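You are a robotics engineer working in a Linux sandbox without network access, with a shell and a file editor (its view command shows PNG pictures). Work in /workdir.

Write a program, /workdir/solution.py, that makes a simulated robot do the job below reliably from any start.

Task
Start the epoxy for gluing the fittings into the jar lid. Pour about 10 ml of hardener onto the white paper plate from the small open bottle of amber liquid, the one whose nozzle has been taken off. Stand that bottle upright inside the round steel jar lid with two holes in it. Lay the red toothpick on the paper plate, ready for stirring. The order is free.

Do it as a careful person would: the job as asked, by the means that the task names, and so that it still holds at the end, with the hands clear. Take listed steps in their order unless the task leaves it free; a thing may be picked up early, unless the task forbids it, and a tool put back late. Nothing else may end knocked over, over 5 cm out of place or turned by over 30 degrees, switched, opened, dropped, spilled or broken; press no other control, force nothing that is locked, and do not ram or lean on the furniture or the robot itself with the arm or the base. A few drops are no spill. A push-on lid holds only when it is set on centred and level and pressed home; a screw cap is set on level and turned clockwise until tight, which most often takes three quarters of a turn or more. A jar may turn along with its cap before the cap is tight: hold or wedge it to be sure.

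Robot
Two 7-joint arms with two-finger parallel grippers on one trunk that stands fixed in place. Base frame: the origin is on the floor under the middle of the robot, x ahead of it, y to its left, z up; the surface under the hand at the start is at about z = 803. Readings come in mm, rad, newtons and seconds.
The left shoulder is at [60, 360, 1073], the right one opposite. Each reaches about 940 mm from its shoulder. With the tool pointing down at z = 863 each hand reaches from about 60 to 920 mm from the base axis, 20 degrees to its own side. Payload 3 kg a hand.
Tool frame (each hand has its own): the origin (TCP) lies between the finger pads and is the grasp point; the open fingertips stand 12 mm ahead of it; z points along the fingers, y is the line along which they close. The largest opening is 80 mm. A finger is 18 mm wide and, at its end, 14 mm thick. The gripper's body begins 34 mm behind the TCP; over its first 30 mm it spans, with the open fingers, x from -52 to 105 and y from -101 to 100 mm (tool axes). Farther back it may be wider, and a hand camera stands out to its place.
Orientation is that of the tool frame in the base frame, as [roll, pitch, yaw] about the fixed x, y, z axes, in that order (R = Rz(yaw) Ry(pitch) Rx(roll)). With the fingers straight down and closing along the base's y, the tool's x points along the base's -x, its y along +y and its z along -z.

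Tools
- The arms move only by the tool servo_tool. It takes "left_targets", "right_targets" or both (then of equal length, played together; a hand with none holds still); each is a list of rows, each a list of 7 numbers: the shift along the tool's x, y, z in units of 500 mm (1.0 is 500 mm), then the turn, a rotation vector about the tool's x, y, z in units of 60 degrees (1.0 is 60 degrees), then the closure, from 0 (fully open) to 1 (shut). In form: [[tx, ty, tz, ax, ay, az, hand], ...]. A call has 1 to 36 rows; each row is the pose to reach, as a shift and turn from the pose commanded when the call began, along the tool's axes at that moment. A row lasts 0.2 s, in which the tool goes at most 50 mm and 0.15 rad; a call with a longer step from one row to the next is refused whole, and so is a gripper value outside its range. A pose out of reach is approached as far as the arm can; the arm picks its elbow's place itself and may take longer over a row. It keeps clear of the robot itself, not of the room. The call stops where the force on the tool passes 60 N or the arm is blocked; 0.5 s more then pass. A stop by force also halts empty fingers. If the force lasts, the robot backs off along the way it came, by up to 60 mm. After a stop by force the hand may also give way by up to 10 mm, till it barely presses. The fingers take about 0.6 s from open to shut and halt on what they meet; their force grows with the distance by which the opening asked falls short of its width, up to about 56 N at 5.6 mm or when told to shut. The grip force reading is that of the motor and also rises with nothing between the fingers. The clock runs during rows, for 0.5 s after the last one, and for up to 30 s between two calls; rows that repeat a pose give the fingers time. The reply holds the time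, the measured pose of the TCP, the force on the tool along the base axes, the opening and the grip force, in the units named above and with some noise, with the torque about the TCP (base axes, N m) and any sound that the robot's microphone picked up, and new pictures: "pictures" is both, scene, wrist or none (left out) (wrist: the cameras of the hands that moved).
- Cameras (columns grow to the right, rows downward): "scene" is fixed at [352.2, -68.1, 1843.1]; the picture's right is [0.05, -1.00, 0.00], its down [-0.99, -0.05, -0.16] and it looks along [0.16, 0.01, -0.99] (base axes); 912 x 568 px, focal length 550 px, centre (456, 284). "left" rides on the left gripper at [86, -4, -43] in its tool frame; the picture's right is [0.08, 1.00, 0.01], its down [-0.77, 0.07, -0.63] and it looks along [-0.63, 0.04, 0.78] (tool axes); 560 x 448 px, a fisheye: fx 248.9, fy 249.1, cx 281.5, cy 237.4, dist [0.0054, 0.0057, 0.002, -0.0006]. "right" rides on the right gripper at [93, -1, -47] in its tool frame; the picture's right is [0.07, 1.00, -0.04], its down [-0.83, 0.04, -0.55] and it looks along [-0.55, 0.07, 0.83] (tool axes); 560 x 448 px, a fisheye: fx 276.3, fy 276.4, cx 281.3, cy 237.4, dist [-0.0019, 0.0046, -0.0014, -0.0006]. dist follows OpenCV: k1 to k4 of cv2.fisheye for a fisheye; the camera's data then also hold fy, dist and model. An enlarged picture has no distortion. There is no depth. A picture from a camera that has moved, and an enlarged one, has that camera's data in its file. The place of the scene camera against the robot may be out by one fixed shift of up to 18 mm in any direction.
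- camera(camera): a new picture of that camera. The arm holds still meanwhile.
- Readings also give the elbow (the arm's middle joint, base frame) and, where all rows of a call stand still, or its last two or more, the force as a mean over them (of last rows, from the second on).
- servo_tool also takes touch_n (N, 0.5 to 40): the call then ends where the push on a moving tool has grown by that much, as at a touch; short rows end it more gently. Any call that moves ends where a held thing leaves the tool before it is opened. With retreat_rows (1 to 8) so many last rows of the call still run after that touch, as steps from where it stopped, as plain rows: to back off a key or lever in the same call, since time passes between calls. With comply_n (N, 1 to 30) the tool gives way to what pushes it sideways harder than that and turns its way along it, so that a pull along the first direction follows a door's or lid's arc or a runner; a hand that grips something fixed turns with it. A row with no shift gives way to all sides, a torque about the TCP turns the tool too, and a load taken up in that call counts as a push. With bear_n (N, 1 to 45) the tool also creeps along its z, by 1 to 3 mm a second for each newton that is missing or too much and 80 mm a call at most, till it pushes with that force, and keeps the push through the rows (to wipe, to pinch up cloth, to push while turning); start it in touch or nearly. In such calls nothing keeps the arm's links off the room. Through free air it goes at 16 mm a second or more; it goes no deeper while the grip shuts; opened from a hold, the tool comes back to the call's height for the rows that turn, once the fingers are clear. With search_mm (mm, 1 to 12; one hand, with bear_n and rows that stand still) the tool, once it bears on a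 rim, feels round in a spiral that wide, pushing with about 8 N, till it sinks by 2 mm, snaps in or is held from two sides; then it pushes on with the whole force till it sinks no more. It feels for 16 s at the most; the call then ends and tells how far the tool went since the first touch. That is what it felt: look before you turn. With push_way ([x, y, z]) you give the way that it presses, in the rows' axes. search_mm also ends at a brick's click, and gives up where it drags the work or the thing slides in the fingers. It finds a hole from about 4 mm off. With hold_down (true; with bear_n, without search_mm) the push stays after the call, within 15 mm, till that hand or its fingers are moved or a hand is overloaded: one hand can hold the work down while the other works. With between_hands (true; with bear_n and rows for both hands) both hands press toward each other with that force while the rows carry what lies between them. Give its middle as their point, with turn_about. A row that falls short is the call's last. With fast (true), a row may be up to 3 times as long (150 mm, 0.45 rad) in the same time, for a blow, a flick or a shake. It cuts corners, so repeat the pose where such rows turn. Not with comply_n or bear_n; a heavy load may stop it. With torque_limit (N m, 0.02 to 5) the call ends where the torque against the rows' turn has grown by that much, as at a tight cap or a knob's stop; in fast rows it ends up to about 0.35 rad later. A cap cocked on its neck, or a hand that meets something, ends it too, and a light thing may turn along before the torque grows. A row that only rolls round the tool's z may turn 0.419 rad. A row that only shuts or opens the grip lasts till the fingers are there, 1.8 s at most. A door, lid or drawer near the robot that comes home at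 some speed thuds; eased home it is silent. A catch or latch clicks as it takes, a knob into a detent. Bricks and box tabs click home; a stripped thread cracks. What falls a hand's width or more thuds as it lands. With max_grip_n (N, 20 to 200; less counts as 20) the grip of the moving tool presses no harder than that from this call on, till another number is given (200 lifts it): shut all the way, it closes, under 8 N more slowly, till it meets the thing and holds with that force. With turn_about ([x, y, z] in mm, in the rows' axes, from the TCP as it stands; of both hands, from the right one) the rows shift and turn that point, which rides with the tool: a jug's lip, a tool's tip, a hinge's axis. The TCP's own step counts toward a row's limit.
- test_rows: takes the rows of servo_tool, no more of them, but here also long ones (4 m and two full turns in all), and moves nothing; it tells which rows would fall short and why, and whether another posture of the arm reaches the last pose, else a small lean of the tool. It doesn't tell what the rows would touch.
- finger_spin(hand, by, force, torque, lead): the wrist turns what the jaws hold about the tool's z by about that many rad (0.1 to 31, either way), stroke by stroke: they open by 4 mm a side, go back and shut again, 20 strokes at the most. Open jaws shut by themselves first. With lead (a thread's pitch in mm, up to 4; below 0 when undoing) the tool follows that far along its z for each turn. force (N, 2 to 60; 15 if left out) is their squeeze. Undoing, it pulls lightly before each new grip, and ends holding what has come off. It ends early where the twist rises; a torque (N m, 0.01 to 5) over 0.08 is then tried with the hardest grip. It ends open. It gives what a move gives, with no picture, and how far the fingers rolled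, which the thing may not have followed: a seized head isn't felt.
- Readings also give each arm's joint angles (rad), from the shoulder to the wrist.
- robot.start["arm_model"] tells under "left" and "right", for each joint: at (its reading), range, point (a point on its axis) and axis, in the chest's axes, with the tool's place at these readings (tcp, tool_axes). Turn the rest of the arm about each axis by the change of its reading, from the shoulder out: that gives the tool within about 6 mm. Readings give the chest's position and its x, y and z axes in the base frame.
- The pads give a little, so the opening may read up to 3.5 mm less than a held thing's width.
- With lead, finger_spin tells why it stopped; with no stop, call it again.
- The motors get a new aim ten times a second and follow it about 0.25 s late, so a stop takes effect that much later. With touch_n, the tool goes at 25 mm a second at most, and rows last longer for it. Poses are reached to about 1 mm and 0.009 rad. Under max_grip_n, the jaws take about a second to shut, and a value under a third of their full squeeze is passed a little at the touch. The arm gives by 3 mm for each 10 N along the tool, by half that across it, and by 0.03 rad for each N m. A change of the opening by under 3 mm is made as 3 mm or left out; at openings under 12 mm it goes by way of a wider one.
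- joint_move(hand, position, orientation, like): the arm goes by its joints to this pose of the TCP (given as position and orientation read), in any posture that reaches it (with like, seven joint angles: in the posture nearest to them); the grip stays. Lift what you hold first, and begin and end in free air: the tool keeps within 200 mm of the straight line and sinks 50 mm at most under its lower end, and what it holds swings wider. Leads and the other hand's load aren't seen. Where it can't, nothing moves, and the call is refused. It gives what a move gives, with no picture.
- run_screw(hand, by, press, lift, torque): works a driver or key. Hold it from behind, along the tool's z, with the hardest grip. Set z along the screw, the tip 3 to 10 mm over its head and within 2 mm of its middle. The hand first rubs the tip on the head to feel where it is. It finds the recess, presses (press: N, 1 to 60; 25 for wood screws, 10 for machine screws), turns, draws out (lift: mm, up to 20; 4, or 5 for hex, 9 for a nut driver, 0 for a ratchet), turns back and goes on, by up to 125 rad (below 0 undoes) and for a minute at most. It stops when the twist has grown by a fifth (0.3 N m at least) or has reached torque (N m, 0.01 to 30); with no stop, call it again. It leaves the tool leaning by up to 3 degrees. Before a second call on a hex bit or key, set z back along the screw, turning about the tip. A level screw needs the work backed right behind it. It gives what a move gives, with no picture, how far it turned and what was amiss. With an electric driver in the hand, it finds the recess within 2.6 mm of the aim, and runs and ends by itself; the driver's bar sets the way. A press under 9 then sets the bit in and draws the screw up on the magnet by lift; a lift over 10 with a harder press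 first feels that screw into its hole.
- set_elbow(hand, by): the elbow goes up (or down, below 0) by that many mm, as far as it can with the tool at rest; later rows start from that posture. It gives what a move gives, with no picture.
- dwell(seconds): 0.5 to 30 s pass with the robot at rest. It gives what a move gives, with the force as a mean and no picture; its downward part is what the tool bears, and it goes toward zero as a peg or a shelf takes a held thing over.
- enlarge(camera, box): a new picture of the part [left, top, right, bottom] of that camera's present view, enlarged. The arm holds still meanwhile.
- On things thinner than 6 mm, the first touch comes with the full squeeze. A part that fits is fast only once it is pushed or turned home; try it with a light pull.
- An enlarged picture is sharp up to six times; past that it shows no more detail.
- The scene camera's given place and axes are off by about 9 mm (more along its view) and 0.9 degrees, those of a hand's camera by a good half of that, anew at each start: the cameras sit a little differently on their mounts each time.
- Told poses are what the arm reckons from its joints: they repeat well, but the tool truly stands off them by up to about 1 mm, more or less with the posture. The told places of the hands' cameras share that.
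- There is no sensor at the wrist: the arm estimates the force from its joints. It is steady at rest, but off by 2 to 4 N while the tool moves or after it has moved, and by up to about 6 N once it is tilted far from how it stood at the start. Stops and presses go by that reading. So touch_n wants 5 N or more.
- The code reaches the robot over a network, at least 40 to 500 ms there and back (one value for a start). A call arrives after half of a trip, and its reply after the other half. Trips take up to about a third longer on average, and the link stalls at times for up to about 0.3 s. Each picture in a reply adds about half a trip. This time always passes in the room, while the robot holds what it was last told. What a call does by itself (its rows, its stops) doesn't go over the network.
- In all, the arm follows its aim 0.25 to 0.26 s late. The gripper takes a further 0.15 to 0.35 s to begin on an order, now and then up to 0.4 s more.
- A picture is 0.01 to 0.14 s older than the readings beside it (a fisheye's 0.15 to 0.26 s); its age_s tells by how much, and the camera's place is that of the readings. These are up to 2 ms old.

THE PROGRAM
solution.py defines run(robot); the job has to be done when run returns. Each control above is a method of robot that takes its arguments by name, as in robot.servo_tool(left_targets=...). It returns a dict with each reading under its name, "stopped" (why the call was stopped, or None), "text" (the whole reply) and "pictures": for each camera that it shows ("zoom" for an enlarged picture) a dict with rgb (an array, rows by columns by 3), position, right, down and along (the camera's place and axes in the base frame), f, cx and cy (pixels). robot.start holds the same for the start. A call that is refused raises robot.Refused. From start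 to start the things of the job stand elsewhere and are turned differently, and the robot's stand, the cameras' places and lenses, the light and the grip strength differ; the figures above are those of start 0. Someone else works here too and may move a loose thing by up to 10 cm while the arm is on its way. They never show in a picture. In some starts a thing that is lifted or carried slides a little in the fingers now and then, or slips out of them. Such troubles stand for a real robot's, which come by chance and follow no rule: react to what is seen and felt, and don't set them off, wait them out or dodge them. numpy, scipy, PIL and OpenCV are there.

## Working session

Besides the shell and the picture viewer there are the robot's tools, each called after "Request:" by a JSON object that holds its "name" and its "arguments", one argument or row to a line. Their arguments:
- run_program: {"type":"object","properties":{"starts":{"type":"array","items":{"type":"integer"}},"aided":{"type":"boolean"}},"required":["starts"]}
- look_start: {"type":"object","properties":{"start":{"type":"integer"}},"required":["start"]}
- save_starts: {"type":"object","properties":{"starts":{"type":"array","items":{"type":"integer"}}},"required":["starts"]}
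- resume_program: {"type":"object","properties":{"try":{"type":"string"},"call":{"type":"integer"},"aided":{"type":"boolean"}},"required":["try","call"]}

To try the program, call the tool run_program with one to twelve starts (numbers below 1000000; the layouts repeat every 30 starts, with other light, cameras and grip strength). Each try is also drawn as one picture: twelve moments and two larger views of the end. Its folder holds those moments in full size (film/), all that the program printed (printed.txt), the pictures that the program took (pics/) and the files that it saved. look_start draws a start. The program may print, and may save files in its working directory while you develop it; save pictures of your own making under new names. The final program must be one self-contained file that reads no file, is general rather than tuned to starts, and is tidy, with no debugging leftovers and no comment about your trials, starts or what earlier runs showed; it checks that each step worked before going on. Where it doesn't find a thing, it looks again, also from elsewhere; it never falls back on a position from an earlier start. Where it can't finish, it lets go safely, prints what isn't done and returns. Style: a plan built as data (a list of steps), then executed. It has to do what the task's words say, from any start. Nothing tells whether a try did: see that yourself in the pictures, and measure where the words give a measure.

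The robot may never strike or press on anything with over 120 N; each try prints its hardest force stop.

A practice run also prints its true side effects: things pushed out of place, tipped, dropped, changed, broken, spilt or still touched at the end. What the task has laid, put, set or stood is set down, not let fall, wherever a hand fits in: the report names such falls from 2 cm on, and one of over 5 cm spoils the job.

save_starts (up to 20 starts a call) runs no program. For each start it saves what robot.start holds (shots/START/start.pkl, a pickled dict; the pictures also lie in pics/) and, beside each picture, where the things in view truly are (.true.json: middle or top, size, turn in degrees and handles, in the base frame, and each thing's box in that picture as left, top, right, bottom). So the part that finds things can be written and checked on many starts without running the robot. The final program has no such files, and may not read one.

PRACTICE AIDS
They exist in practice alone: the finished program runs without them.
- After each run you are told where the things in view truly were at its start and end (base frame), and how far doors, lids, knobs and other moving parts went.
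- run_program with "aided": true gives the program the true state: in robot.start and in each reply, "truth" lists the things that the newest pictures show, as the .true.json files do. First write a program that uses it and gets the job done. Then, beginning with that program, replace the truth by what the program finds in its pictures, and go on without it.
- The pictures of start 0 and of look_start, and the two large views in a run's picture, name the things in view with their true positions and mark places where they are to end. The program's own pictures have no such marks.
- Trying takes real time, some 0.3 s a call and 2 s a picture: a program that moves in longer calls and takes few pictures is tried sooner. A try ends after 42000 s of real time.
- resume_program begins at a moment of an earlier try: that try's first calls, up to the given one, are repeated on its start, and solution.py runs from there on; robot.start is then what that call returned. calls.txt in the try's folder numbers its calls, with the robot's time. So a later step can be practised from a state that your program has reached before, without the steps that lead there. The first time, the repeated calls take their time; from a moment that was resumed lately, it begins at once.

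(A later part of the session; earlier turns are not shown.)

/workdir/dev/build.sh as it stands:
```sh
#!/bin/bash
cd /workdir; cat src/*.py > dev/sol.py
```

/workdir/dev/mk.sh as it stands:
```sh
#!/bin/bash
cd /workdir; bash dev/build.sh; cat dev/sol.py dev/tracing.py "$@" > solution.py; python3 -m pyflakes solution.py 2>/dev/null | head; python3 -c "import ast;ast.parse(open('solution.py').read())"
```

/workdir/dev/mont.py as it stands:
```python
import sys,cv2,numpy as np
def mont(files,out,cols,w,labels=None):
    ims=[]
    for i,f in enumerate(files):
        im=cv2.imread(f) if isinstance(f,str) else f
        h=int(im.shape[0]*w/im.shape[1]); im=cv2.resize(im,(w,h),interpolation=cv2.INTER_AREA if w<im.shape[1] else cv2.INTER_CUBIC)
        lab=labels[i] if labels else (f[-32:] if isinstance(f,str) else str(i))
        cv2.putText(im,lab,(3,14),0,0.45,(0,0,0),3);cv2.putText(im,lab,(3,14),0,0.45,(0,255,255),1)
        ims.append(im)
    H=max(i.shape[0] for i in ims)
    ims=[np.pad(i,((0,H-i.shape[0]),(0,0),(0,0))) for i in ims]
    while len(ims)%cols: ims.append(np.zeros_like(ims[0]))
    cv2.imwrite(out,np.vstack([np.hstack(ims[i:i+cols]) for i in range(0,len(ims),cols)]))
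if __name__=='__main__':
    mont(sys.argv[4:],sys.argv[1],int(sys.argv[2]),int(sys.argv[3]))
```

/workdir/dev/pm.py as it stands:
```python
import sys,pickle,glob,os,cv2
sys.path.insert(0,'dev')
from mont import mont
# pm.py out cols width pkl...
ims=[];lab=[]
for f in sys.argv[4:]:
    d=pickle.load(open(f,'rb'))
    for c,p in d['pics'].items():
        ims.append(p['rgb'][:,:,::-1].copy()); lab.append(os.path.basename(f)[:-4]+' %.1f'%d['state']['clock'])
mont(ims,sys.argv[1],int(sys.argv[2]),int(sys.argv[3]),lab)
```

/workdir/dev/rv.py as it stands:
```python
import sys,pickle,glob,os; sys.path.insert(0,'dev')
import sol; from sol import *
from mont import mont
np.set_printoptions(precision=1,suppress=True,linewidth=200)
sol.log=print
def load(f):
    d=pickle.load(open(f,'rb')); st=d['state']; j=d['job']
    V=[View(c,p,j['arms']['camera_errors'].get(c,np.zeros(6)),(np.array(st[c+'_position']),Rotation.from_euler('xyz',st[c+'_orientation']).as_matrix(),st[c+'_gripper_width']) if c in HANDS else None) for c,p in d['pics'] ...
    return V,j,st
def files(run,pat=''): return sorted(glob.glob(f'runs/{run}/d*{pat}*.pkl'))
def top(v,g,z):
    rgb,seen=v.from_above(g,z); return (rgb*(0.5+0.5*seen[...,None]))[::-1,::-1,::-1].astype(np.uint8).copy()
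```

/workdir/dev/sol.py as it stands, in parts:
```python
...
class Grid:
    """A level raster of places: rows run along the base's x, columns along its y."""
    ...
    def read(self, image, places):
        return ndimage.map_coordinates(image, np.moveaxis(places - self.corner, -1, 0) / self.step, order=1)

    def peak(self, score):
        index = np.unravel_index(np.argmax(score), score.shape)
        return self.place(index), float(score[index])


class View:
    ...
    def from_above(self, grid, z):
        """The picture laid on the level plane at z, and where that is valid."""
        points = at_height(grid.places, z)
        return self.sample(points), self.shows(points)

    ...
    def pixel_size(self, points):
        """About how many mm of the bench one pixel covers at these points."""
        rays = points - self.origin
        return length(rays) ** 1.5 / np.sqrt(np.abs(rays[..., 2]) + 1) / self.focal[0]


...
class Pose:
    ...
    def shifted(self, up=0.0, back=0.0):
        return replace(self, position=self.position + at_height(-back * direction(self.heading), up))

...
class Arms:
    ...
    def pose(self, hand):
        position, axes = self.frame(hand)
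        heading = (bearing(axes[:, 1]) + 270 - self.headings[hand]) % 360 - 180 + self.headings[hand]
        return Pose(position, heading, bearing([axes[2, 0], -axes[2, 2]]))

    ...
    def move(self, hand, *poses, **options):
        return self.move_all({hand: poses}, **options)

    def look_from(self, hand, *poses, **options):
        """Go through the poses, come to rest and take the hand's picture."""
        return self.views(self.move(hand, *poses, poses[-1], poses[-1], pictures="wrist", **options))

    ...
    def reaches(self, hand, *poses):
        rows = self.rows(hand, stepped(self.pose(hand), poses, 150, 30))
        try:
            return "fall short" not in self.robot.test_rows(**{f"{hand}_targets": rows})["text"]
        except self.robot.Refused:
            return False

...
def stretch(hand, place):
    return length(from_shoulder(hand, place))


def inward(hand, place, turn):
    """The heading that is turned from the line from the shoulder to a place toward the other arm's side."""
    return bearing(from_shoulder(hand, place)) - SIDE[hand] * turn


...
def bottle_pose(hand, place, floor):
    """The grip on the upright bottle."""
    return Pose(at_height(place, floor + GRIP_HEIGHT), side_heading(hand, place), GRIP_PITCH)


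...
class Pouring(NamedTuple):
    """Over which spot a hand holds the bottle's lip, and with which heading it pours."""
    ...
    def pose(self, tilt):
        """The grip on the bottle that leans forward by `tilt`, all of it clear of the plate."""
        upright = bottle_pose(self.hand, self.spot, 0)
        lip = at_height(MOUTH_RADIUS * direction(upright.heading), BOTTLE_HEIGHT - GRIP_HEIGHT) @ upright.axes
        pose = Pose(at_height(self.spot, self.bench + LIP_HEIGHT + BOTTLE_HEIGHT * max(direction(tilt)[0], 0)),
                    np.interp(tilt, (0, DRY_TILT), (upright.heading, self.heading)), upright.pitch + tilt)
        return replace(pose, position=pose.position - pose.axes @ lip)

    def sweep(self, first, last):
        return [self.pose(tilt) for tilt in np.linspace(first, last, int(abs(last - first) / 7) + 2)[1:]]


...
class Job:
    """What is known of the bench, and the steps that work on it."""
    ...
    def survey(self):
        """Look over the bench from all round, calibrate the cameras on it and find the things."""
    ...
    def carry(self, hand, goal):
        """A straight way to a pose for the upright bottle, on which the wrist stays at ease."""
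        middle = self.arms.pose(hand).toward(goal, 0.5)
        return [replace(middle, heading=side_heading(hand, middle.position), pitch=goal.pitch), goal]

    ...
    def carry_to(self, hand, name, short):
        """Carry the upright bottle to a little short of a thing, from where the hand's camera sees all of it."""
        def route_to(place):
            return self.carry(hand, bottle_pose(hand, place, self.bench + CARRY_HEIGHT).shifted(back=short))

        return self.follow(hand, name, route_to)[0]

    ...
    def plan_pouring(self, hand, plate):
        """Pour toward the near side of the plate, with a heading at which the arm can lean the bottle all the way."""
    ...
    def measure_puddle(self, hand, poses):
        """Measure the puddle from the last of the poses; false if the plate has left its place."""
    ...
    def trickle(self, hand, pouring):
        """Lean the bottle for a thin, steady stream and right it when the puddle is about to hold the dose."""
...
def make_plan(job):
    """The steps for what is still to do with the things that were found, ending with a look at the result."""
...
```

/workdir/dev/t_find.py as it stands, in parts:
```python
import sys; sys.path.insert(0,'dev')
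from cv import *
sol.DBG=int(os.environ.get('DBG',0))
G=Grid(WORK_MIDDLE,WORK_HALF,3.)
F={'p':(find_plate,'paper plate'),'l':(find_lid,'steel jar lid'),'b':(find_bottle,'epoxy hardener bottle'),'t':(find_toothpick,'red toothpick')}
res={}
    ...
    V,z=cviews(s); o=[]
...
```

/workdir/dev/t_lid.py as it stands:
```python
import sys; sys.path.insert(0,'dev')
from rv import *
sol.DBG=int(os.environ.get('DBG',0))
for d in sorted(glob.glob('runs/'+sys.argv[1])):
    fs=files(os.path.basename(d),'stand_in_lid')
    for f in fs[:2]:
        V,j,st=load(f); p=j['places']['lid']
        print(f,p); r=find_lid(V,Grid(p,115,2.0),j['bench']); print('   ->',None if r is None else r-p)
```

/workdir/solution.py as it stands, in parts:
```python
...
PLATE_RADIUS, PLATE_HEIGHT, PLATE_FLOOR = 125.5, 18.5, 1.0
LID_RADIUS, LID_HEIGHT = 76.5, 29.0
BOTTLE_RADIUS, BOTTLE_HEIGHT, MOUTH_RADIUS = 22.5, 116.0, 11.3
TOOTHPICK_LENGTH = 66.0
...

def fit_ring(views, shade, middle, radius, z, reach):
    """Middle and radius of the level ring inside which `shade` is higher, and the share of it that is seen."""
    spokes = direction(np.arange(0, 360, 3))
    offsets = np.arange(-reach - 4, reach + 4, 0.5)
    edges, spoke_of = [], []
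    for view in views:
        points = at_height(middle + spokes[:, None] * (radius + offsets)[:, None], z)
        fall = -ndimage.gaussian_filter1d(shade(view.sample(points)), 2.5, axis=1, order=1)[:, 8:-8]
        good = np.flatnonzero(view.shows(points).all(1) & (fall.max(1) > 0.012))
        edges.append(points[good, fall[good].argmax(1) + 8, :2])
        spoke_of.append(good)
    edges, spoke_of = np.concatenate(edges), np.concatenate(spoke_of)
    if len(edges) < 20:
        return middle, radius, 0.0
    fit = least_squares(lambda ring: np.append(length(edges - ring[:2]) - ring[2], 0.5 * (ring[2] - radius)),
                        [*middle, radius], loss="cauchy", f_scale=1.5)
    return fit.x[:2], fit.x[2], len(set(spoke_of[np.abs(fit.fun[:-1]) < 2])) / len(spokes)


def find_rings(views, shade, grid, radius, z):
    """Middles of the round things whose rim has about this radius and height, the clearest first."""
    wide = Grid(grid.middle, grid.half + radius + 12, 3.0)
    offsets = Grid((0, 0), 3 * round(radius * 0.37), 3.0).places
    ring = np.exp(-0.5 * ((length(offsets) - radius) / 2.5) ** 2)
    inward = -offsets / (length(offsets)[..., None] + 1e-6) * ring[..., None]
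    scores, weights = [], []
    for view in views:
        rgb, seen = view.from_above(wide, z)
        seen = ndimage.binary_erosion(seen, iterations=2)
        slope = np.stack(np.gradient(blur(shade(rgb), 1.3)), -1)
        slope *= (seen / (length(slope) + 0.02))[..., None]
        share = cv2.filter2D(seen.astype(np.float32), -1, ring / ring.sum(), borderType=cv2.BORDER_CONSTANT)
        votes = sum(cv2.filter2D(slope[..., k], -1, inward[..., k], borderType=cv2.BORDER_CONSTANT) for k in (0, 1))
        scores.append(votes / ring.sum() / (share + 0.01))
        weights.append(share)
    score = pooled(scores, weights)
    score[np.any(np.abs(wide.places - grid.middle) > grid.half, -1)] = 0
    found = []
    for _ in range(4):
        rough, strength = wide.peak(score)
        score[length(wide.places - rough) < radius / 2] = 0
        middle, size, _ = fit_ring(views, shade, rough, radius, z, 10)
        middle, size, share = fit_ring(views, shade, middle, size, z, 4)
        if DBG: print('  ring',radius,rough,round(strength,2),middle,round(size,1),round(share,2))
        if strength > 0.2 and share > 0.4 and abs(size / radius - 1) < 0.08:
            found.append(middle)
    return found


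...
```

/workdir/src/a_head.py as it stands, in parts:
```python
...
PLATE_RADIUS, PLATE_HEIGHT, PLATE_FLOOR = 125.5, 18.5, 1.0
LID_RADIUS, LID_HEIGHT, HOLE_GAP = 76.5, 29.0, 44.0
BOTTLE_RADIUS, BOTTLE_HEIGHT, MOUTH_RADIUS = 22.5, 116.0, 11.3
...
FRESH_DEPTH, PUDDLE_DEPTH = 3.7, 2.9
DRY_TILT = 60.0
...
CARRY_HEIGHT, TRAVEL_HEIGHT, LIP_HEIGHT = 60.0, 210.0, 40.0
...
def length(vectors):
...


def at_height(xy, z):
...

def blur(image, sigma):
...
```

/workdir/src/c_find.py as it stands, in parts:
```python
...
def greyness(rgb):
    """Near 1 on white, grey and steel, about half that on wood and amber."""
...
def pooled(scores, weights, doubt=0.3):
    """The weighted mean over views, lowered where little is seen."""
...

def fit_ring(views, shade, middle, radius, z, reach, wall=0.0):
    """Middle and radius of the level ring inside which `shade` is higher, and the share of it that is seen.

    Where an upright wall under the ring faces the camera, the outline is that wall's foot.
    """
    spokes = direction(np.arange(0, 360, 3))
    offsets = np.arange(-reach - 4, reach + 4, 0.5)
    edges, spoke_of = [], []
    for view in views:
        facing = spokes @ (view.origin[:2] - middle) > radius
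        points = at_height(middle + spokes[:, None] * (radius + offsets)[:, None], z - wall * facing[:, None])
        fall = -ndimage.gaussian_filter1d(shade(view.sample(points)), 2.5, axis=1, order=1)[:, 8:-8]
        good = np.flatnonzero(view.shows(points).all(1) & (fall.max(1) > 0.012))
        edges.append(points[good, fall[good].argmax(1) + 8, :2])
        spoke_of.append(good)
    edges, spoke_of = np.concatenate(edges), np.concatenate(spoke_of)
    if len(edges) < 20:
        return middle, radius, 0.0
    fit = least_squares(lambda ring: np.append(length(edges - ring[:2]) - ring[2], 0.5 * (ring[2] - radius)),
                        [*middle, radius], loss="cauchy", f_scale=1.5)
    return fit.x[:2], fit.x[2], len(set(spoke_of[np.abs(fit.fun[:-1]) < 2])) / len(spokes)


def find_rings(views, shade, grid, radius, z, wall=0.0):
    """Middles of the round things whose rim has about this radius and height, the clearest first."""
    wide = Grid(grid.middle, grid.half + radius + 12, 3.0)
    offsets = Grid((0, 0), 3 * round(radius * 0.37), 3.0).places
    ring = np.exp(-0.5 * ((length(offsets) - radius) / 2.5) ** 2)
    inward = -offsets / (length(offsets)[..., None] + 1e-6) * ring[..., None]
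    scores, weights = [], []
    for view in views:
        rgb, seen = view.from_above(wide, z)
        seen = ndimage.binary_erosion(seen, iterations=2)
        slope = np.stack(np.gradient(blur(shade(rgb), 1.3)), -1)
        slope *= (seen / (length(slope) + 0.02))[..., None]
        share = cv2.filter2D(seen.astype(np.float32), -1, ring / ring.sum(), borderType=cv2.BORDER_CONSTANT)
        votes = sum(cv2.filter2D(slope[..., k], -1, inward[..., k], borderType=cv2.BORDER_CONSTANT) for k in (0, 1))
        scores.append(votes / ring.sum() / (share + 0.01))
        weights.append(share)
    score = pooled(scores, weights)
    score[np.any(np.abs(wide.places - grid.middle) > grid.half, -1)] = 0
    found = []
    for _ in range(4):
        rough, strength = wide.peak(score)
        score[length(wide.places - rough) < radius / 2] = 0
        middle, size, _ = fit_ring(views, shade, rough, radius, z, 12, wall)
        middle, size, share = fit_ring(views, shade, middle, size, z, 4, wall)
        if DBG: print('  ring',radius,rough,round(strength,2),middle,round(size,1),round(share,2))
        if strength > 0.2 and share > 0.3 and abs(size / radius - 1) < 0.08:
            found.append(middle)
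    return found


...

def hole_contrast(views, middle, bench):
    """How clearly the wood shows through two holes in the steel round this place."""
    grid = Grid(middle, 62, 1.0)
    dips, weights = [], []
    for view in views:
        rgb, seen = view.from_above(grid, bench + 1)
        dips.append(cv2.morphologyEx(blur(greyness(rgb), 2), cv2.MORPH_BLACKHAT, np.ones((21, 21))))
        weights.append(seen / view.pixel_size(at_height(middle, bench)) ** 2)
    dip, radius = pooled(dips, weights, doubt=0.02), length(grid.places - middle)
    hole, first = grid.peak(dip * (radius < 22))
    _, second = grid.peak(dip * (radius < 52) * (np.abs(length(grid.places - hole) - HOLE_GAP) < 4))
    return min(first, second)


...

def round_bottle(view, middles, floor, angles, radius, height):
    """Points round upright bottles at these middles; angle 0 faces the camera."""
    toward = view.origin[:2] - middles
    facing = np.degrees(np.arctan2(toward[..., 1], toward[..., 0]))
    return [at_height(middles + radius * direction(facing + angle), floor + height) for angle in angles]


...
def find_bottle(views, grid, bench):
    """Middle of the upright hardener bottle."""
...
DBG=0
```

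```bash
cd /workdir && python3 - <<'E'
p='src/c_find.py'; s=open(p).read()
old=s[s.index('def hole_contrast'):s.index('def round_bottle')]
new='''def find_holes(views, middle, bench):
    """The two places near this one where the wood shows through steel, if they are as far apart as the lid's holes."""
    grid = Grid(middle, 65, 1.0)
    dips, weights = [], []
    for view in views:
        rgb, seen = view.from_above(grid, bench + 1)
        dips.append(cv2.morphologyEx(blur(greyness(rgb), 2), cv2.MORPH_BLACKHAT, np.ones((21, 21))))
        weights.append(seen / view.pixel_size(at_height(middle, bench)) ** 2)
    dip, radius = blur(pooled(dips, weights, doubt=0.02), 1.5), length(grid.places - middle)
    hole, first = grid.peak(dip * (radius < 30))
    other, second = grid.peak(dip * (radius < 52) * (np.abs(length(grid.places - hole) - HOLE_GAP) < 4))
    if DBG: print('  holes',round(first,2),round(second,2))
    return (hole, other) if min(first, second) > 0.09 else ()


def find_lid(views, grid, bench):
    """Middle of the steel lid, which is known by its holes or by the bottle that stands over them."""
    def rim_share(middle):
        return fit_ring(views, greyness, middle, LID_RADIUS, bench + LID_HEIGHT, 3)[2]

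    for rough in find_rings(views, greyness, grid, LID_RADIUS, bench + LID_HEIGHT):
        if find_bottle(views, Grid(rough, 30, 2.0), bench) is not None:
            return rough
        holes = find_holes(views, rough, bench)
        if holes:
            if DBG: print('  shares',[round(rim_share(a + (b - a) * HOLE_OFFSET / HOLE_GAP),2) for a, b in (holes, holes[::-1])])
            return max((a + (b - a) * HOLE_OFFSET / HOLE_GAP for a, b in (holes, holes[::-1])), key=rim_share)
    return None


'''
s=s.replace(old,new)
s=s.replace('''def fit_ring(views, shade, middle, radius, z, reach, wall=0.0):
    """Middle and radius of the level ring inside which `shade` is higher, and the share of it that is seen.

    Where an upright wall under the ring faces the camera, the outline is that wall's foot.
    """''','''def fit_ring(views, shade, middle, radius, z, reach):
    """Middle and radius of the level ring inside which `shade` is higher, and the share of it that is seen."""''')
s=s.replace('''        facing = spokes @ (view.origin[:2] - middle) > radius
        points = at_height(middle + spokes[:, None] * (radius + offsets)[:, None], z - wall * facing[:, None])
''','''        points = at_height(middle + spokes[:, None] * (radius + offsets)[:, None], z)
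''')
s=s.replace("def find_rings(views, shade, grid, radius, z, wall=0.0):","def find_rings(views, shade, grid, radius, z):")
s=s.replace('''fit_ring(views, shade, rough, radius, z, 12, wall)
        middle, size, share = fit_ring(views, shade, middle, size, z, 4, wall)''','''fit_ring(views, shade, rough, radius, z, 10)
        middle, size, share = fit_ring(views, shade, middle, size, z, 4)''')
open(p,'w').write(s)
p='src/a_head.py'; s=open(p).read()
s=s.replace("LID_RADIUS, LID_HEIGHT, HOLE_GAP = 76.5, 29.0, 44.0","LID_RADIUS, LID_HEIGHT = 76.5, 29.0\nHOLE_GAP, HOLE_OFFSET = 44.0, 9.0")
open(p,'w').write(s)
E
bash dev/build.sh; DBG=1 python3 dev/t_lid.py '01[67]_*' | grep -v ring | cut -c1-70 | tr '\n' ' ' | sed 's/runs/\n/g'; echo;  DBG=1 python3 dev/t_find.py l | grep -v ring | cut -c1-70 | tr '\n' ' ' | sed 's/s  /s\n/g'
```

```text
/016_start1/d046_stand_in_lid.pkl [ 466.1 -370.6]   holes 0.53 0.47   shares [0.53, 0.0]    -> [-6.7 -1.1] 
/016_start1/d047_stand_in_lid.pkl [ 464.6 -382.5]   holes 0.53 0.49   shares [0.56, 0.0]    -> [-5.3 10.5] 
/016_start12/d047_stand_in_lid.pkl [730.9  90.7]   holes 0.19 0.13   shares [0.62, 0.0]    -> [-1.5  2.7] 
/016_start4/d046_stand_in_lid.pkl [ 533.7 -291.4]   holes 0.26 0.28   shares [0.66, 0.0]    -> [-0.7  3.6] 
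/017_start13/d015_stand_in_lid.pkl [ 482.  -393.8]   holes 0.4 0.42   shares [0.61, 0.0]    -> [-1.6  2.1] 
/017_start18/d015_stand_in_lid.pkl [ 523.5 -356.7]   holes 0.32 0.29   shares [0.65, 0.14]    -> [1.6 0.5] 
/017_start2/d015_stand_in_lid.pkl [ 475.6 -139.4]   holes 0.49 0.45   shares [0.57, 0.2]    -> [1.3 0.3] 
/017_start21/d015_stand_in_lid.pkl [ 380.6 -424.9]   holes 0.52 0.5   shares [0.51, 0.0]    -> [-6.7 -2. ] 
/017_start21/d016_stand_in_lid.pkl [ 380.6 -424.9]   holes 0.5 0.48   shares [0.67, 0.1]    -> [-7.2 -1.9] 
/017_start22/d015_stand_in_lid.pkl [ 477.5 -304.9]   holes 0.45 0.42   shares [0.62, 0.0]    -> [0.5 4.1] 
/017_start23/d015_stand_in_lid.pkl [680.6 -41.1]   holes 0.32 0.16   shares [0.43, 0.14]    -> [ 3.  -0.2] 
/017_start24/d015_stand_in_lid.pkl [ 433.2 -129. ]   holes 0.43 0.51   shares [0.47, 0.0]    -> [-0.1  0.8] 
/017_start26/d015_stand_in_lid.pkl [ 418.8 -303.7]   holes 0.31 0.29   shares [0.34, 0.2]    -> [-1.5  3. ] 
/017_start26/d016_stand_in_lid.pkl [ 418.8 -303.7]   holes 0.29 0.28   shares [0.39, 0.23]    -> [-1.9  3. ] 
/017_start27/d015_stand_in_lid.pkl [742.4 118.2]   holes 0.29 0.33   shares [0.62, 0.0]    -> [1.8 2. ] 
/017_start38/d024_stand_in_lid.pkl [792.2  80.3]   holes 0.22 0.28   shares [0.6, 0.12]    -> [2.  2.9] 
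  holes 0.21 0.23   shares [0.88, 0.43] 0 l [ 430.  -240.3] [0.  0.7] 0.9s
 holes 0.39 0.35   shares [1.0, 0.55] 2 l [ 476.1 -139.1] [nan nan] 0.8s
 holes 0.33 0.34   shares [1.0, 0.74] 3 l [722.7 161.3] [-0.3 -0.7] 0.8s
 holes 0.26 0.23   shares [0.85, 0.17] 6 l [ 365.4 -551.6] [-0.6 -0.6] 0.8s
 holes 0.28 0.27   shares [0.82, 0.2] 9 l [ 525.1 -505.6] [-0.9 -0.6] 0.8s
 holes 0.28 0.26   shares [1.0, 0.5] 10 l [ 526.5 -379.1] [-0.5 -0.1] 0.8s
 holes 0.41 0.44   shares [1.0, 0.44] 11 l [ 463.  -231.2] [0.  0.8] 0.8s
 holes 0.22 0.24   shares [0.96, 0.53] 12 l [733.4  93.1] [nan nan] 0.8s
 holes 0.35 0.36   shares [0.99, 0.37] 13 l [ 479.8 -390.9] [nan nan] 0.8s
 holes 0.01 0.01   holes 0.34 0.3   shares [0.88, 0.35] 14 l [ 431.5 -286.5] [0.5 0.5] 1.0s
 holes 0.22 0.24   shares [0.98, 0.38] 15 l [747.8   2. ] [0.8 1. ] 0.9s
 holes 0.29 0.27   shares [1.0, 0.33] 16 l [695.4  19.4] [-1.6 -0.6] 0.8s
 holes 0.21 0.23   shares [0.92, 0.5] 17 l [ 434.9 -224.7] [-0.1 -0.7] 0.7s
 holes 0.29 0.27   shares [1.0, 0.52] 18 l [ 525.  -357.1] [nan nan] 0.8s
 holes 0.3 0.29   shares [1.0, 0.6] 19 l [ 506.3 -376.3] [0.3 0.7] 0.8s
 holes 0.4 0.4   shares [1.0, 0.41] 20 l [ 529.3 -253.9] [-0.7  0.1] 0.8s
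 holes 0.45 0.37   shares [0.76, 0.22] 21 l [ 373.  -427.3] [-1.   0.7] 0.8s
 holes 0.41 0.38   shares [1.0, 0.26] 22 l [ 476.2 -303.2] [nan nan] 0.8s
 holes 0.24 0.2   shares [0.95, 0.39] 23 l [683.7 -40.3] [0.7 0.7] 0.8s
 holes 0.4 0.42   shares [0.9, 0.4] 24 l [ 432.8 -128.4] [nan nan] 0.9s
 holes 0.32 0.29   shares [1.0, 0.43] 25 l [ 533.8 -326.9] [-0.2  0.1] 0.8s
 holes 0.25 0.24   shares [0.91, 0.46] 26 l [ 416.6 -301.5] [nan nan] 0.9s
 holes 0.3 0.29   shares [1.0, 0.66] 27 l [744.7 119.7] [nan nan] 0.9s
 holes 0.32 0.26   shares [0.94, 0.38] 28 l [ 479.9 -284.4] [-0.1 -0.4] 0.8s
 holes 0.35 0.33   shares [0.92, 0.32] 29 l [ 476.5 -421.1] [-0.5 -0.1] 0.8s
 holes 0.42 0.38   shares [0.9, 0.45] 31 l [ 459.7 -373.1] [-0.3 -0.1] 0.8s
 holes 0.31 0.35   shares [1.0, 0.37] 34 l [ 533.8 -289.7] [-0.2  0.3] 0.8s
 holes 0.0 0.0   holes 0.27 0.3   shares [0.93, 0.38] 35 l [ 432.5 -384. ] [-0.5 -1. ] 0.9s
 holes 0.21 0.24   shares [0.97, 0.7] 37 l [ 450.9 -225. ] [-1.1  0. ] 0.8s
 holes 0.23 0.21   shares [0.97, 0.47] 38 l [794.5  82.3] [ 0.5 -0.7] 0.8s 
```

```bash
cd /workdir && for s in 4 12; do echo == $s; grep -E "^tilt|measure_puddle True|trickle" runs/016_start$s/log.txt | cut -c1-80; done; cat dev/t_pud.py; cat dev/x_level.py | head -30
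```

```text
== 4
= measure_puddle True ml 0.00
trickle left
tilt 77.5 w 0.0 ml 0.00 flow 0.00
tilt 79.0 w 0.0 ml 0.00 flow 0.00
tilt 80.5 w 0.0 ml 0.00 flow 0.00
tilt 82.0 w 0.0 ml 0.00 flow 0.00
tilt 83.5 w 0.0 ml 0.00 flow 0.00
tilt 85.0 w 0.0 ml 0.00 flow 0.00
tilt 86.5 w 0.0 ml 0.00 flow 0.00
tilt 88.0 w 0.0 ml 0.00 flow 0.00
tilt 89.5 w 12.4 ml 0.45 flow 0.26
tilt 90.2 w 20.2 ml 1.18 flow 0.69
tilt 90.5 w 27.9 ml 2.26 flow 1.14
tilt 90.4 w 31.5 ml 2.89 flow 1.00
tilt 90.4 w 31.3 ml 2.84 flow 0.34
tilt 91.0 w 34.8 ml 3.53 flow 0.40
tilt 91.6 w 40.9 ml 4.87 flow 1.27
tilt 91.4 w 44.0 ml 5.63 flow 1.31
tilt 91.0 w 46.8 ml 6.37 flow 0.88
tilt 91.2 w 48.5 ml 6.83 flow 0.71
tilt 91.5 w 51.2 ml 7.62 flow 0.79
tilt 91.7 w 55.1 ml 8.82 flow 1.24
= trickle  ml 8.82
= measure_puddle True ml 9.15
== 12
= measure_puddle True ml 0.00
trickle left
tilt 77.5 w 0.0 ml 0.00 flow 0.00
tilt 79.0 w 0.0 ml 0.00 flow 0.00
tilt 80.5 w 0.0 ml 0.00 flow 0.00
tilt 82.0 w 0.0 ml 0.00 flow 0.00
tilt 83.5 w 0.0 ml 0.00 flow 0.00
tilt 85.0 w 0.0 ml 0.00 flow 0.00
tilt 86.5 w 4.3 ml 0.05 flow 0.03
tilt 88.0 w 14.6 ml 0.62 flow 0.36
tilt 88.6 w 21.9 ml 1.40 flow 0.75
tilt 88.9 w 28.9 ml 2.43 flow 1.01
tilt 88.9 w 30.6 ml 2.73 flow 0.74
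tilt 89.1 w 30.6 ml 2.73 flow 0.18
tilt 89.8 w 35.4 ml 3.64 flow 0.54
tilt 90.3 w 42.3 ml 5.19 flow 1.37
tilt 89.9 w 45.5 ml 6.03 flow 1.32
tilt 89.6 w 49.1 ml 7.02 flow 1.01
tilt 89.6 w 49.4 ml 7.09 flow 0.59
tilt 90.0 w 49.4 ml 7.09 flow 0.04
tilt 90.7 w 52.3 ml 7.94 flow 0.47
tilt 91.2 w 56.7 ml 9.34 flow 1.33
= trickle  ml 9.34
= measure_puddle True ml 10.42
from rv import *
ims=[];lab=[]
for f in files(sys.argv[1]):
    n=int(os.path.basename(f)[1:4])
    if n not in map(int,sys.argv[2:]): continue
    V,j,st=load(f)
    for v in V:
        pl=j['places']['plate']; g=Grid(pl,95,.5); im=top(v,g,j['bench']+3.75)
        w=wet_places(v,pl,j['bench']); m=np.zeros(g.shape,np.uint8); i=((w-g.corner)/.5).round().astype(int); m[i[:,0],i[:,1]]=1; m=cv2.dilate(m,np.ones((3,3)))[::-1,::-1].copy()
        cv2.drawContours(im,cv2.findContours(m,0,1)[0],-1,(255,0,0),1)
        ims.append(im); lab.append(f'{n} {v.camera} {len(w)} h{v.origin[2]-j["bench"]:.0f}')
mont(ims,'view/a.png',5,320,lab)

# ======== dev: liquid level seen by the other hand before and after the pour
def _level(job,hand,tag,wait):
    A=job.arms; other=HANDS[1-HANDS.index(hand)]; p=np.array([520.,0]); here=A.pose(hand)
    _STEP.append(tag)
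    up=bottle_pose(p,job.bench+100,-90*SIDE[hand])
    A.move(hand,*job.carry(hand,up))
    v,=A.look_from(other,Pose(np.array([520,190*SIDE[other],job.bench+145]),-90*SIDE[other],15))
    if wait: A.robot.dwell(seconds=wait)
    uv=v.project(at_height(p,job.bench+160))
    A.robot.enlarge(camera=other,box=[int(uv[0]-55),int(max(0,uv[1]-55)),int(uv[0]+55),int(max(0,uv[1]-55)+110)])
    A.move(other,ASIDE[other]); _STEP.pop()
_pour=Job.pour
def pour(job,hand):
    _level(job,hand,'levelA',0); _pour(job,hand); _level(job,hand,'levelB',8)
Job.pour=pour
```

```bash
cd /workdir && python3 dev/pm.py /tmp/m.png 4 330 $(ls runs/016_start4/d*trickle.pkl | tail -13 | awk 'NR%2==1') $(ls runs/016_start4/d*measure*.pkl | tail -1)
```

```text
(no output)
```

View /tmp/m.png

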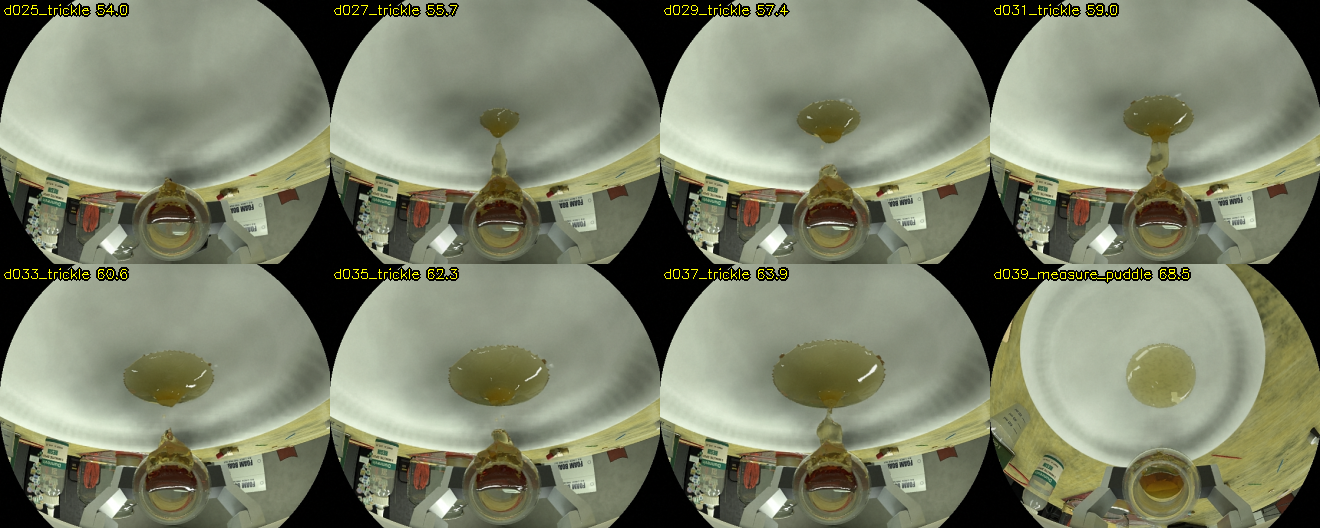

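```bash
cd /workdir && cat > dev/x_dump.py <<'E'

# ======== dev calibration: empty the bottle on the bench so that the report tells the volume
def _bob(job,hand,pose,seconds):
    job.arms.move(hand,*[pose.shifted(up=2.0*(i//2%2)) for i in range(int(seconds*5))])
def _run(robot):
    job=Job(robot); job.survey(); A=job.arms
    plan=make_plan(job)
    for a,k in plan:
        if a is Job.pour: hand=k[0]; break
        a(job,*k)
    if not ALL:
        P=job.plan_pouring(hand,job.carry_to(hand,'plate',140))
        job.measure_puddle(hand,P.sweep(0,DRY_TILT)); job.trickle(hand,P); t0=A.readings['clock']
        for w in (0,3,7,20):
            if w: _bob(job,hand,P.pose(DRY_TILT),w)
            job.measure_puddle(hand,[P.pose(DRY_TILT)]); print('t %.1f area %.0f'%(A.readings['clock']-t0,job.poured_ml/PUDDLE_DEPTH*1000),end='; ')
        print(); A.move(hand,*P.sweep(DRY_TILT,20))
    g=job.grid
    spot,_=g.peak(20*np.minimum(job.room,80)-np.abs(stretch(hand,g.places)-560)-2*np.abs(g.places[...,0]-560))
    A.move(hand,*job.carry(hand,bottle_pose(hand,spot,job.bench+CARRY_HEIGHT)))
    for turn in (100,90,120,75):
        P=Pouring(hand,spot,job.bench+40,inward(hand,spot,turn))
        if A.reaches(hand,*P.sweep(0,118)): break
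    A.move(hand,*P.sweep(0,85)); A.move(hand,*P.sweep(85,118),turn=1.5); _bob(job,hand,P.pose(118),25)
    A.look_from(hand,P.pose(118)); A.look_from(hand,*P.sweep(118,50))
E
echo "ALL=1" > dev/x_all1.py; echo "ALL=0" > dev/x_all0.py; bash dev/mk.sh dev/x_dump.py dev/x_all1.py
```

```text
(no output)
```

Request:
{"name": "run_program", "arguments": {
  "starts": [100,101,102,103],
  "aided": true
}}

```text
start 100: the program ran to its end; ended at 80 s after 19 calls; force stops 0; side effects: hardener tipped; spilled 69 ml or g; hardener is still touched; something was spilt; picture: runs/018_start100/film.png
truly, at the start (base frame, mm): epoxy hardener bottle middle [430.0, 137.0, 854.0], turned 95.0 degrees; paper plate middle [723.0, 5.0, 806.0], turned -103.0 degrees; steel jar lid middle [527.0, -379.0, 811.0], turned 76.0 degrees; red toothpick middle [569.0, 17.0, 797.0], turned 60.0 degrees; hardener nozzle middle [586.0, 303.0, 817.0], turned -93.0 degrees; hardener tip cap middle [584.0, 281.0, 807.0], turned -93.0 degrees; blue toothpick middle [739.0, 370.0, 797.0], turned -48.0 degrees; brass ball valve middle [811.0, 260.0, 804.0], turned -93.0 degrees; red valve lever middle [822.0, 247.0, 809.0], turned to 24.0 degrees (shut 90.0, open 0.0); green toothpick middle [735.0, 421.0, 797.0], turned -140.0 degrees; blue shop towel middle [755.0, -319.0, 807.0], its own corners [[696.0, -256.0, 799.0], [692.0, -267.0, 804.0], [676.0, -276.0, 805.0], [697.0, -256.0, 814.0]], 29% lying open; resin tip cap middle [934.0, 49.0, 935.0], turned -68.0 degrees; wooden mixing stick middle [784.0, -161.0, 797.0], turned -3.0 degrees; resin nozzle middle [934.0, 49.0, 921.0], turned -68.0 degrees
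truly, at the end (base frame, mm): 
truly, parts that move: red valve lever turns from 90 (shut) to 0 (open) degrees: 24 at the start, 24 to 24 on the way, 24 at the end

start 101: the program crashed; ended at 33 s after 9 calls; force stops 0; side effects: none; picture: runs/018_start101/film.png
truly, at the start (base frame, mm): 
truly, at the end (base frame, mm): epoxy hardener bottle middle [440.0, 4.0, 849.0], turned -69.0 degrees; paper plate middle [723.0, 22.0, 801.0], turned -104.0 degrees; steel jar lid middle [463.0, -232.0, 806.0], turned -109.0 degrees; red toothpick middle [634.0, 191.0, 792.0], turned 78.0 degrees; hardener tip cap middle [531.0, 307.0, 802.0], turned -91.0 degrees; hand brush middle [644.0, -564.0, 809.0], turned -42.0 degrees; hardener nozzle middle [532.0, 328.0, 812.0], turned -91.0 degrees; wooden mixing stick middle [769.0, -186.0, 792.0], turned -3.0 degrees; blue toothpick middle [613.0, 355.0, 792.0], turned -118.0 degrees; blue shop towel middle [722.0, -289.0, 802.0], its own corners [[662.0, -227.0, 794.0], [658.0, -238.0, 799.0], [642.0, -248.0, 801.0], [663.0, -227.0, 809.0]], 29% lying open; wooden mixing stick middle [821.0, -163.0, 792.0], turned -14.0 degrees; red valve lever middle [770.0, 279.0, 804.0], turned to 24.0 degrees (shut 90.0, open 0.0); brass ball valve middle [758.0, 293.0, 799.0], turned -91.0 degrees
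truly, parts that move: red valve lever turns from 90 (shut) to 0 (open) degrees: 24 at the start, 24 to 24 on the way, 24 at the end
Traceback (most recent call last):
  File "solution.py", line 993, in run
    def run(robot): _run(_Spy(robot))
                    ~~~~^^^^^^^^^^^^^
  File "solution.py", line 1003, in _run
    a(job,*k)
    ~^^^^^^^^
  File "solution.py", line 984, in g
    try: r=f(job,*a,**k)
           ~^^^^^^^^^^^^
  File "solution.py", line 747, in take_bottle
    self.arms.move(hand, grasp.shifted(up=CARRY_HEIGHT), step=12)
    ~~~~~~~~~~~~~~^^^^^^^^^^^^^^^^^^^^^^^^^^^^^^^^^^^^^^^^^^^^^^^
  File "solution.py", line 549, in move
    return self.move_all({hand: poses}, **options)
           ~~~~~~~~~~~~~^^^^^^^^^^^^^^^^^^^^^^^^^^
  File "solution.py", line 541, in move_all
    raise Failed(f"the move was stopped: {reply['stopped']}")
<run_path>.Failed: the move was stopped: stopped in row 5 (left hand): the held thing left the tool; the commanded pose is now the measured one

start 102: the program ran to its end; ended at 82 s after 19 calls; force stops 0; side effects: hardener tipped; spilled 77 ml or g; hardener is still touched; something was spilt; picture: runs/018_start102/film.png
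truly, at the start (base frame, mm): epoxy hardener bottle middle [427.0, 433.0, 853.0], turned 146.0 degrees; paper plate middle [494.0, -74.0, 805.0], turned -70.0 degrees; steel jar lid middle [733.0, 93.0, 810.0], turned 131.0 degrees; red toothpick middle [572.0, 189.0, 796.0], turned 111.0 degrees; hardener nozzle middle [520.0, 384.0, 816.0], turned -86.0 degrees; hardener tip cap middle [522.0, 361.0, 807.0], turned -86.0 degrees; green toothpick middle [631.0, 450.0, 796.0], turned -49.0 degrees; blue toothpick middle [690.0, 475.0, 796.0], turned -71.0 degrees; brass ball valve middle [749.0, 372.0, 803.0], turned -86.0 degrees
truly, at the end (base frame, mm): epoxy hardener bottle middle [575.0, 346.0, 919.0], turned 153.0 degrees; paper plate middle [494.0, -74.0, 805.0], turned -70.0 degrees; steel jar lid middle [733.0, 93.0, 810.0], turned 131.0 degrees; red toothpick middle [572.0, 189.0, 796.0], turned 111.0 degrees; hardener tip cap middle [522.0, 361.0, 807.0], turned -86.0 degrees; hardener nozzle middle [520.0, 384.0, 816.0], turned -86.0 degrees; brass ball valve middle [749.0, 372.0, 803.0], turned -86.0 degrees; red valve lever middle [762.0, 360.0, 808.0], turned to 24.0 degrees (shut 90.0, open 0.0); air hose coupler middle [857.0, 383.0, 806.0], turned -32.0 degrees; hand brush middle [700.0, -613.0, 813.0], turned -136.0 degrees; vacuum gauge middle [963.0, 308.0, 814.0], turned -152.0 degrees
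truly, parts that move: red valve lever turns from 90 (shut) to 0 (open) degrees: 24 at the start, 24 to 24 on the way, 24 at the end

start 103: the program ran to its end; ended at 79 s after 19 calls; force stops 0; side effects: hardener tipped; spilled 62 ml or g; hardener is still touched; something was spilt; picture: runs/018_start103/film.png
truly, at the start (base frame, mm): 
truly, at the end (base frame, mm): 
truly, parts that move: red valve lever turns from 90 (shut) to 0 (open) degrees: 24 at the start, 24 to 24 on the way, 24 at the end
```

```bash
cd /workdir && tail -8 runs/018_start101/log.txt | cut -c1-250; python3 dev/pm.py /tmp/m.png 4 330 $(ls runs/018_start100/d*.pkl | tail -2) $(ls runs/018_start102/d*.pkl | tail -2) $(ls runs/018_start100/d*take*.pkl | head -1) $(ls runs/018_start102/d*take*.pkl | head -1) $(ls runs/018_start103/d*take*.pkl | head -1); ls runs/018_start100/film
```

```text
take_bottle left
   #5 servo_tool t=20.8 (33) rx5 [480.5, -560.2, 1099.5] F[-0.5, -0.7, -1.4] w79.9 g0.1 q[-0.377, -0.059, -0.264, 2.07, 0.464, 1.527, 0.82] 
   #6 servo_tool t=25.1 (37) lx18 [525.2, 73.8, 879.3] F[0.4, -3.3, 1.3] w79.9 g0.1 q[0.124, 0.609, 0.176, 1.845, 0.757, 1.422, 0.63] 
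   #7 servo_tool t=27.9 (40) lx10 [448.0, 3.3, 864.8] F[-0.5, -3.1, 1.4] w79.9 g0.1 q[0.215, 0.541, 0.26, 2.033, 0.878, 1.246, 0.625] 
mouth 0.25505677
   #8 servo_tool t=31.4 (43) lx3 [448.2, 3.4, 865.1] F[-0.5, -3.4, 1.6] w42.6 g25.0 q[0.215, 0.539, 0.26, 2.033, 0.878, 1.246, 0.623] 
   #9 servo_tool t=33.2 (51) lx5 [447.6, 3.7, 924.4] F[0.6, -2.6, 0.9] w38.9 g0.1 q[0.199, 0.412, 0.269, 2.058, 0.878, 1.319, 0.695] stopped in row 5 (left hand): the held thing left the tool; the commanded pose is now the measured one | stopped in r
take_bottle FAILED Failed('the move was stopped: stopped in row 5 (left hand): the held thing left the tool; the commanded pose is now the measured one')
00_0s.png
01_6s.png
02_10s.png
03_20s.png
04_26s.png
05_31s.png
06_48s.png
07_56s.png
08_64s.png
09_72s.png
10_77s.png
11_80s.png
```

View /workdir/runs/018_start100/film.png

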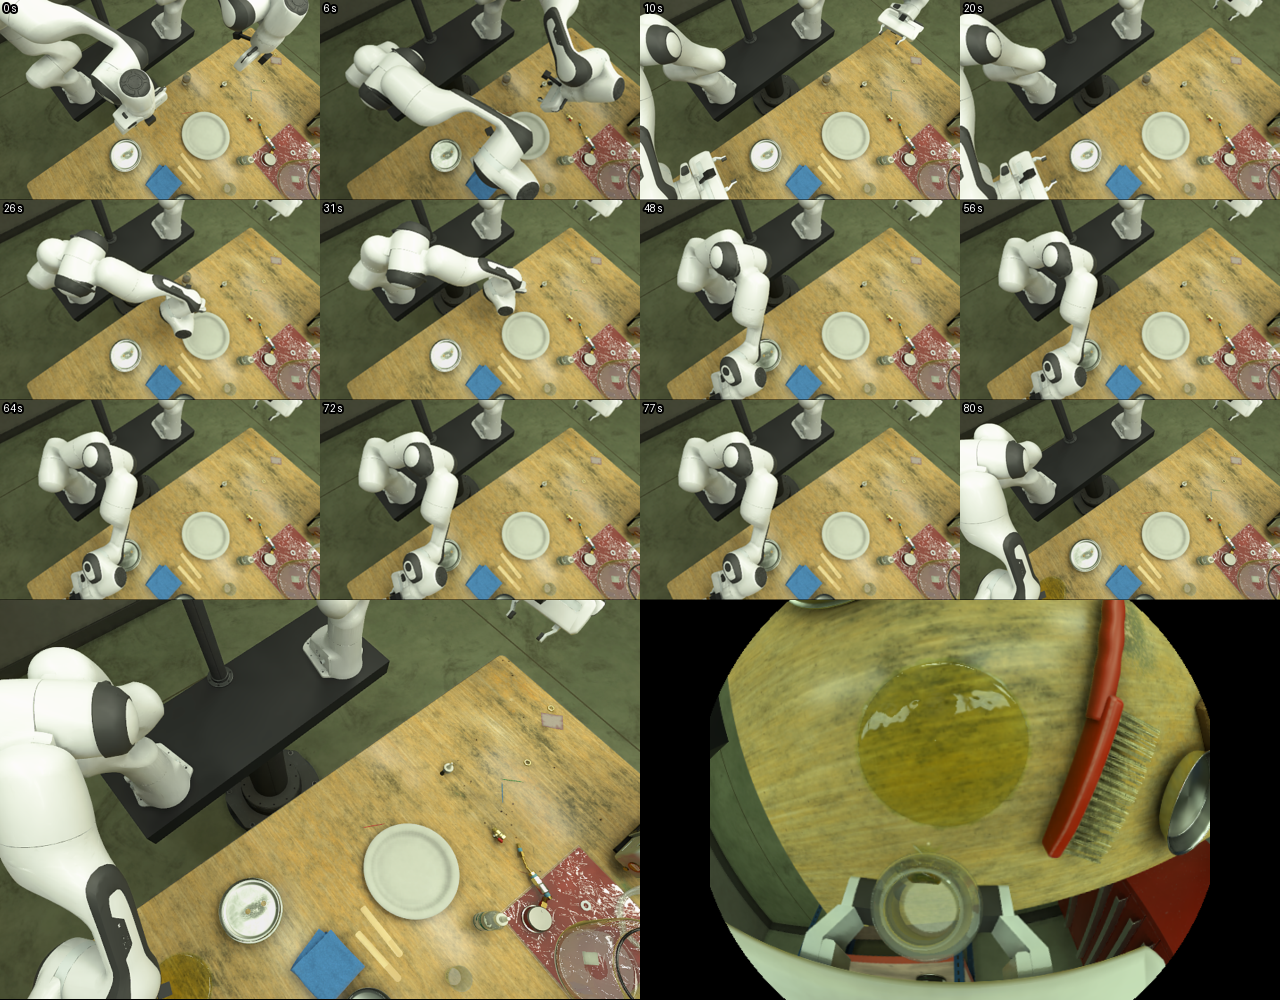

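View /tmp/m.png

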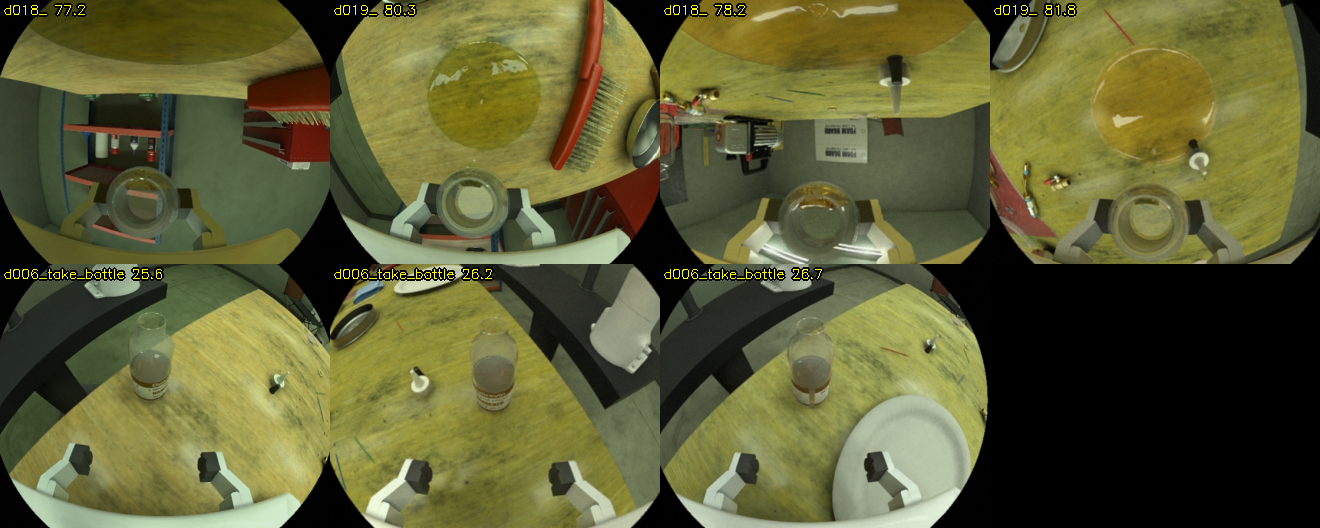

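```bash
cd /workdir && bash dev/mk.sh dev/x_dump.py dev/x_all0.py
```

```text
(no output)
```

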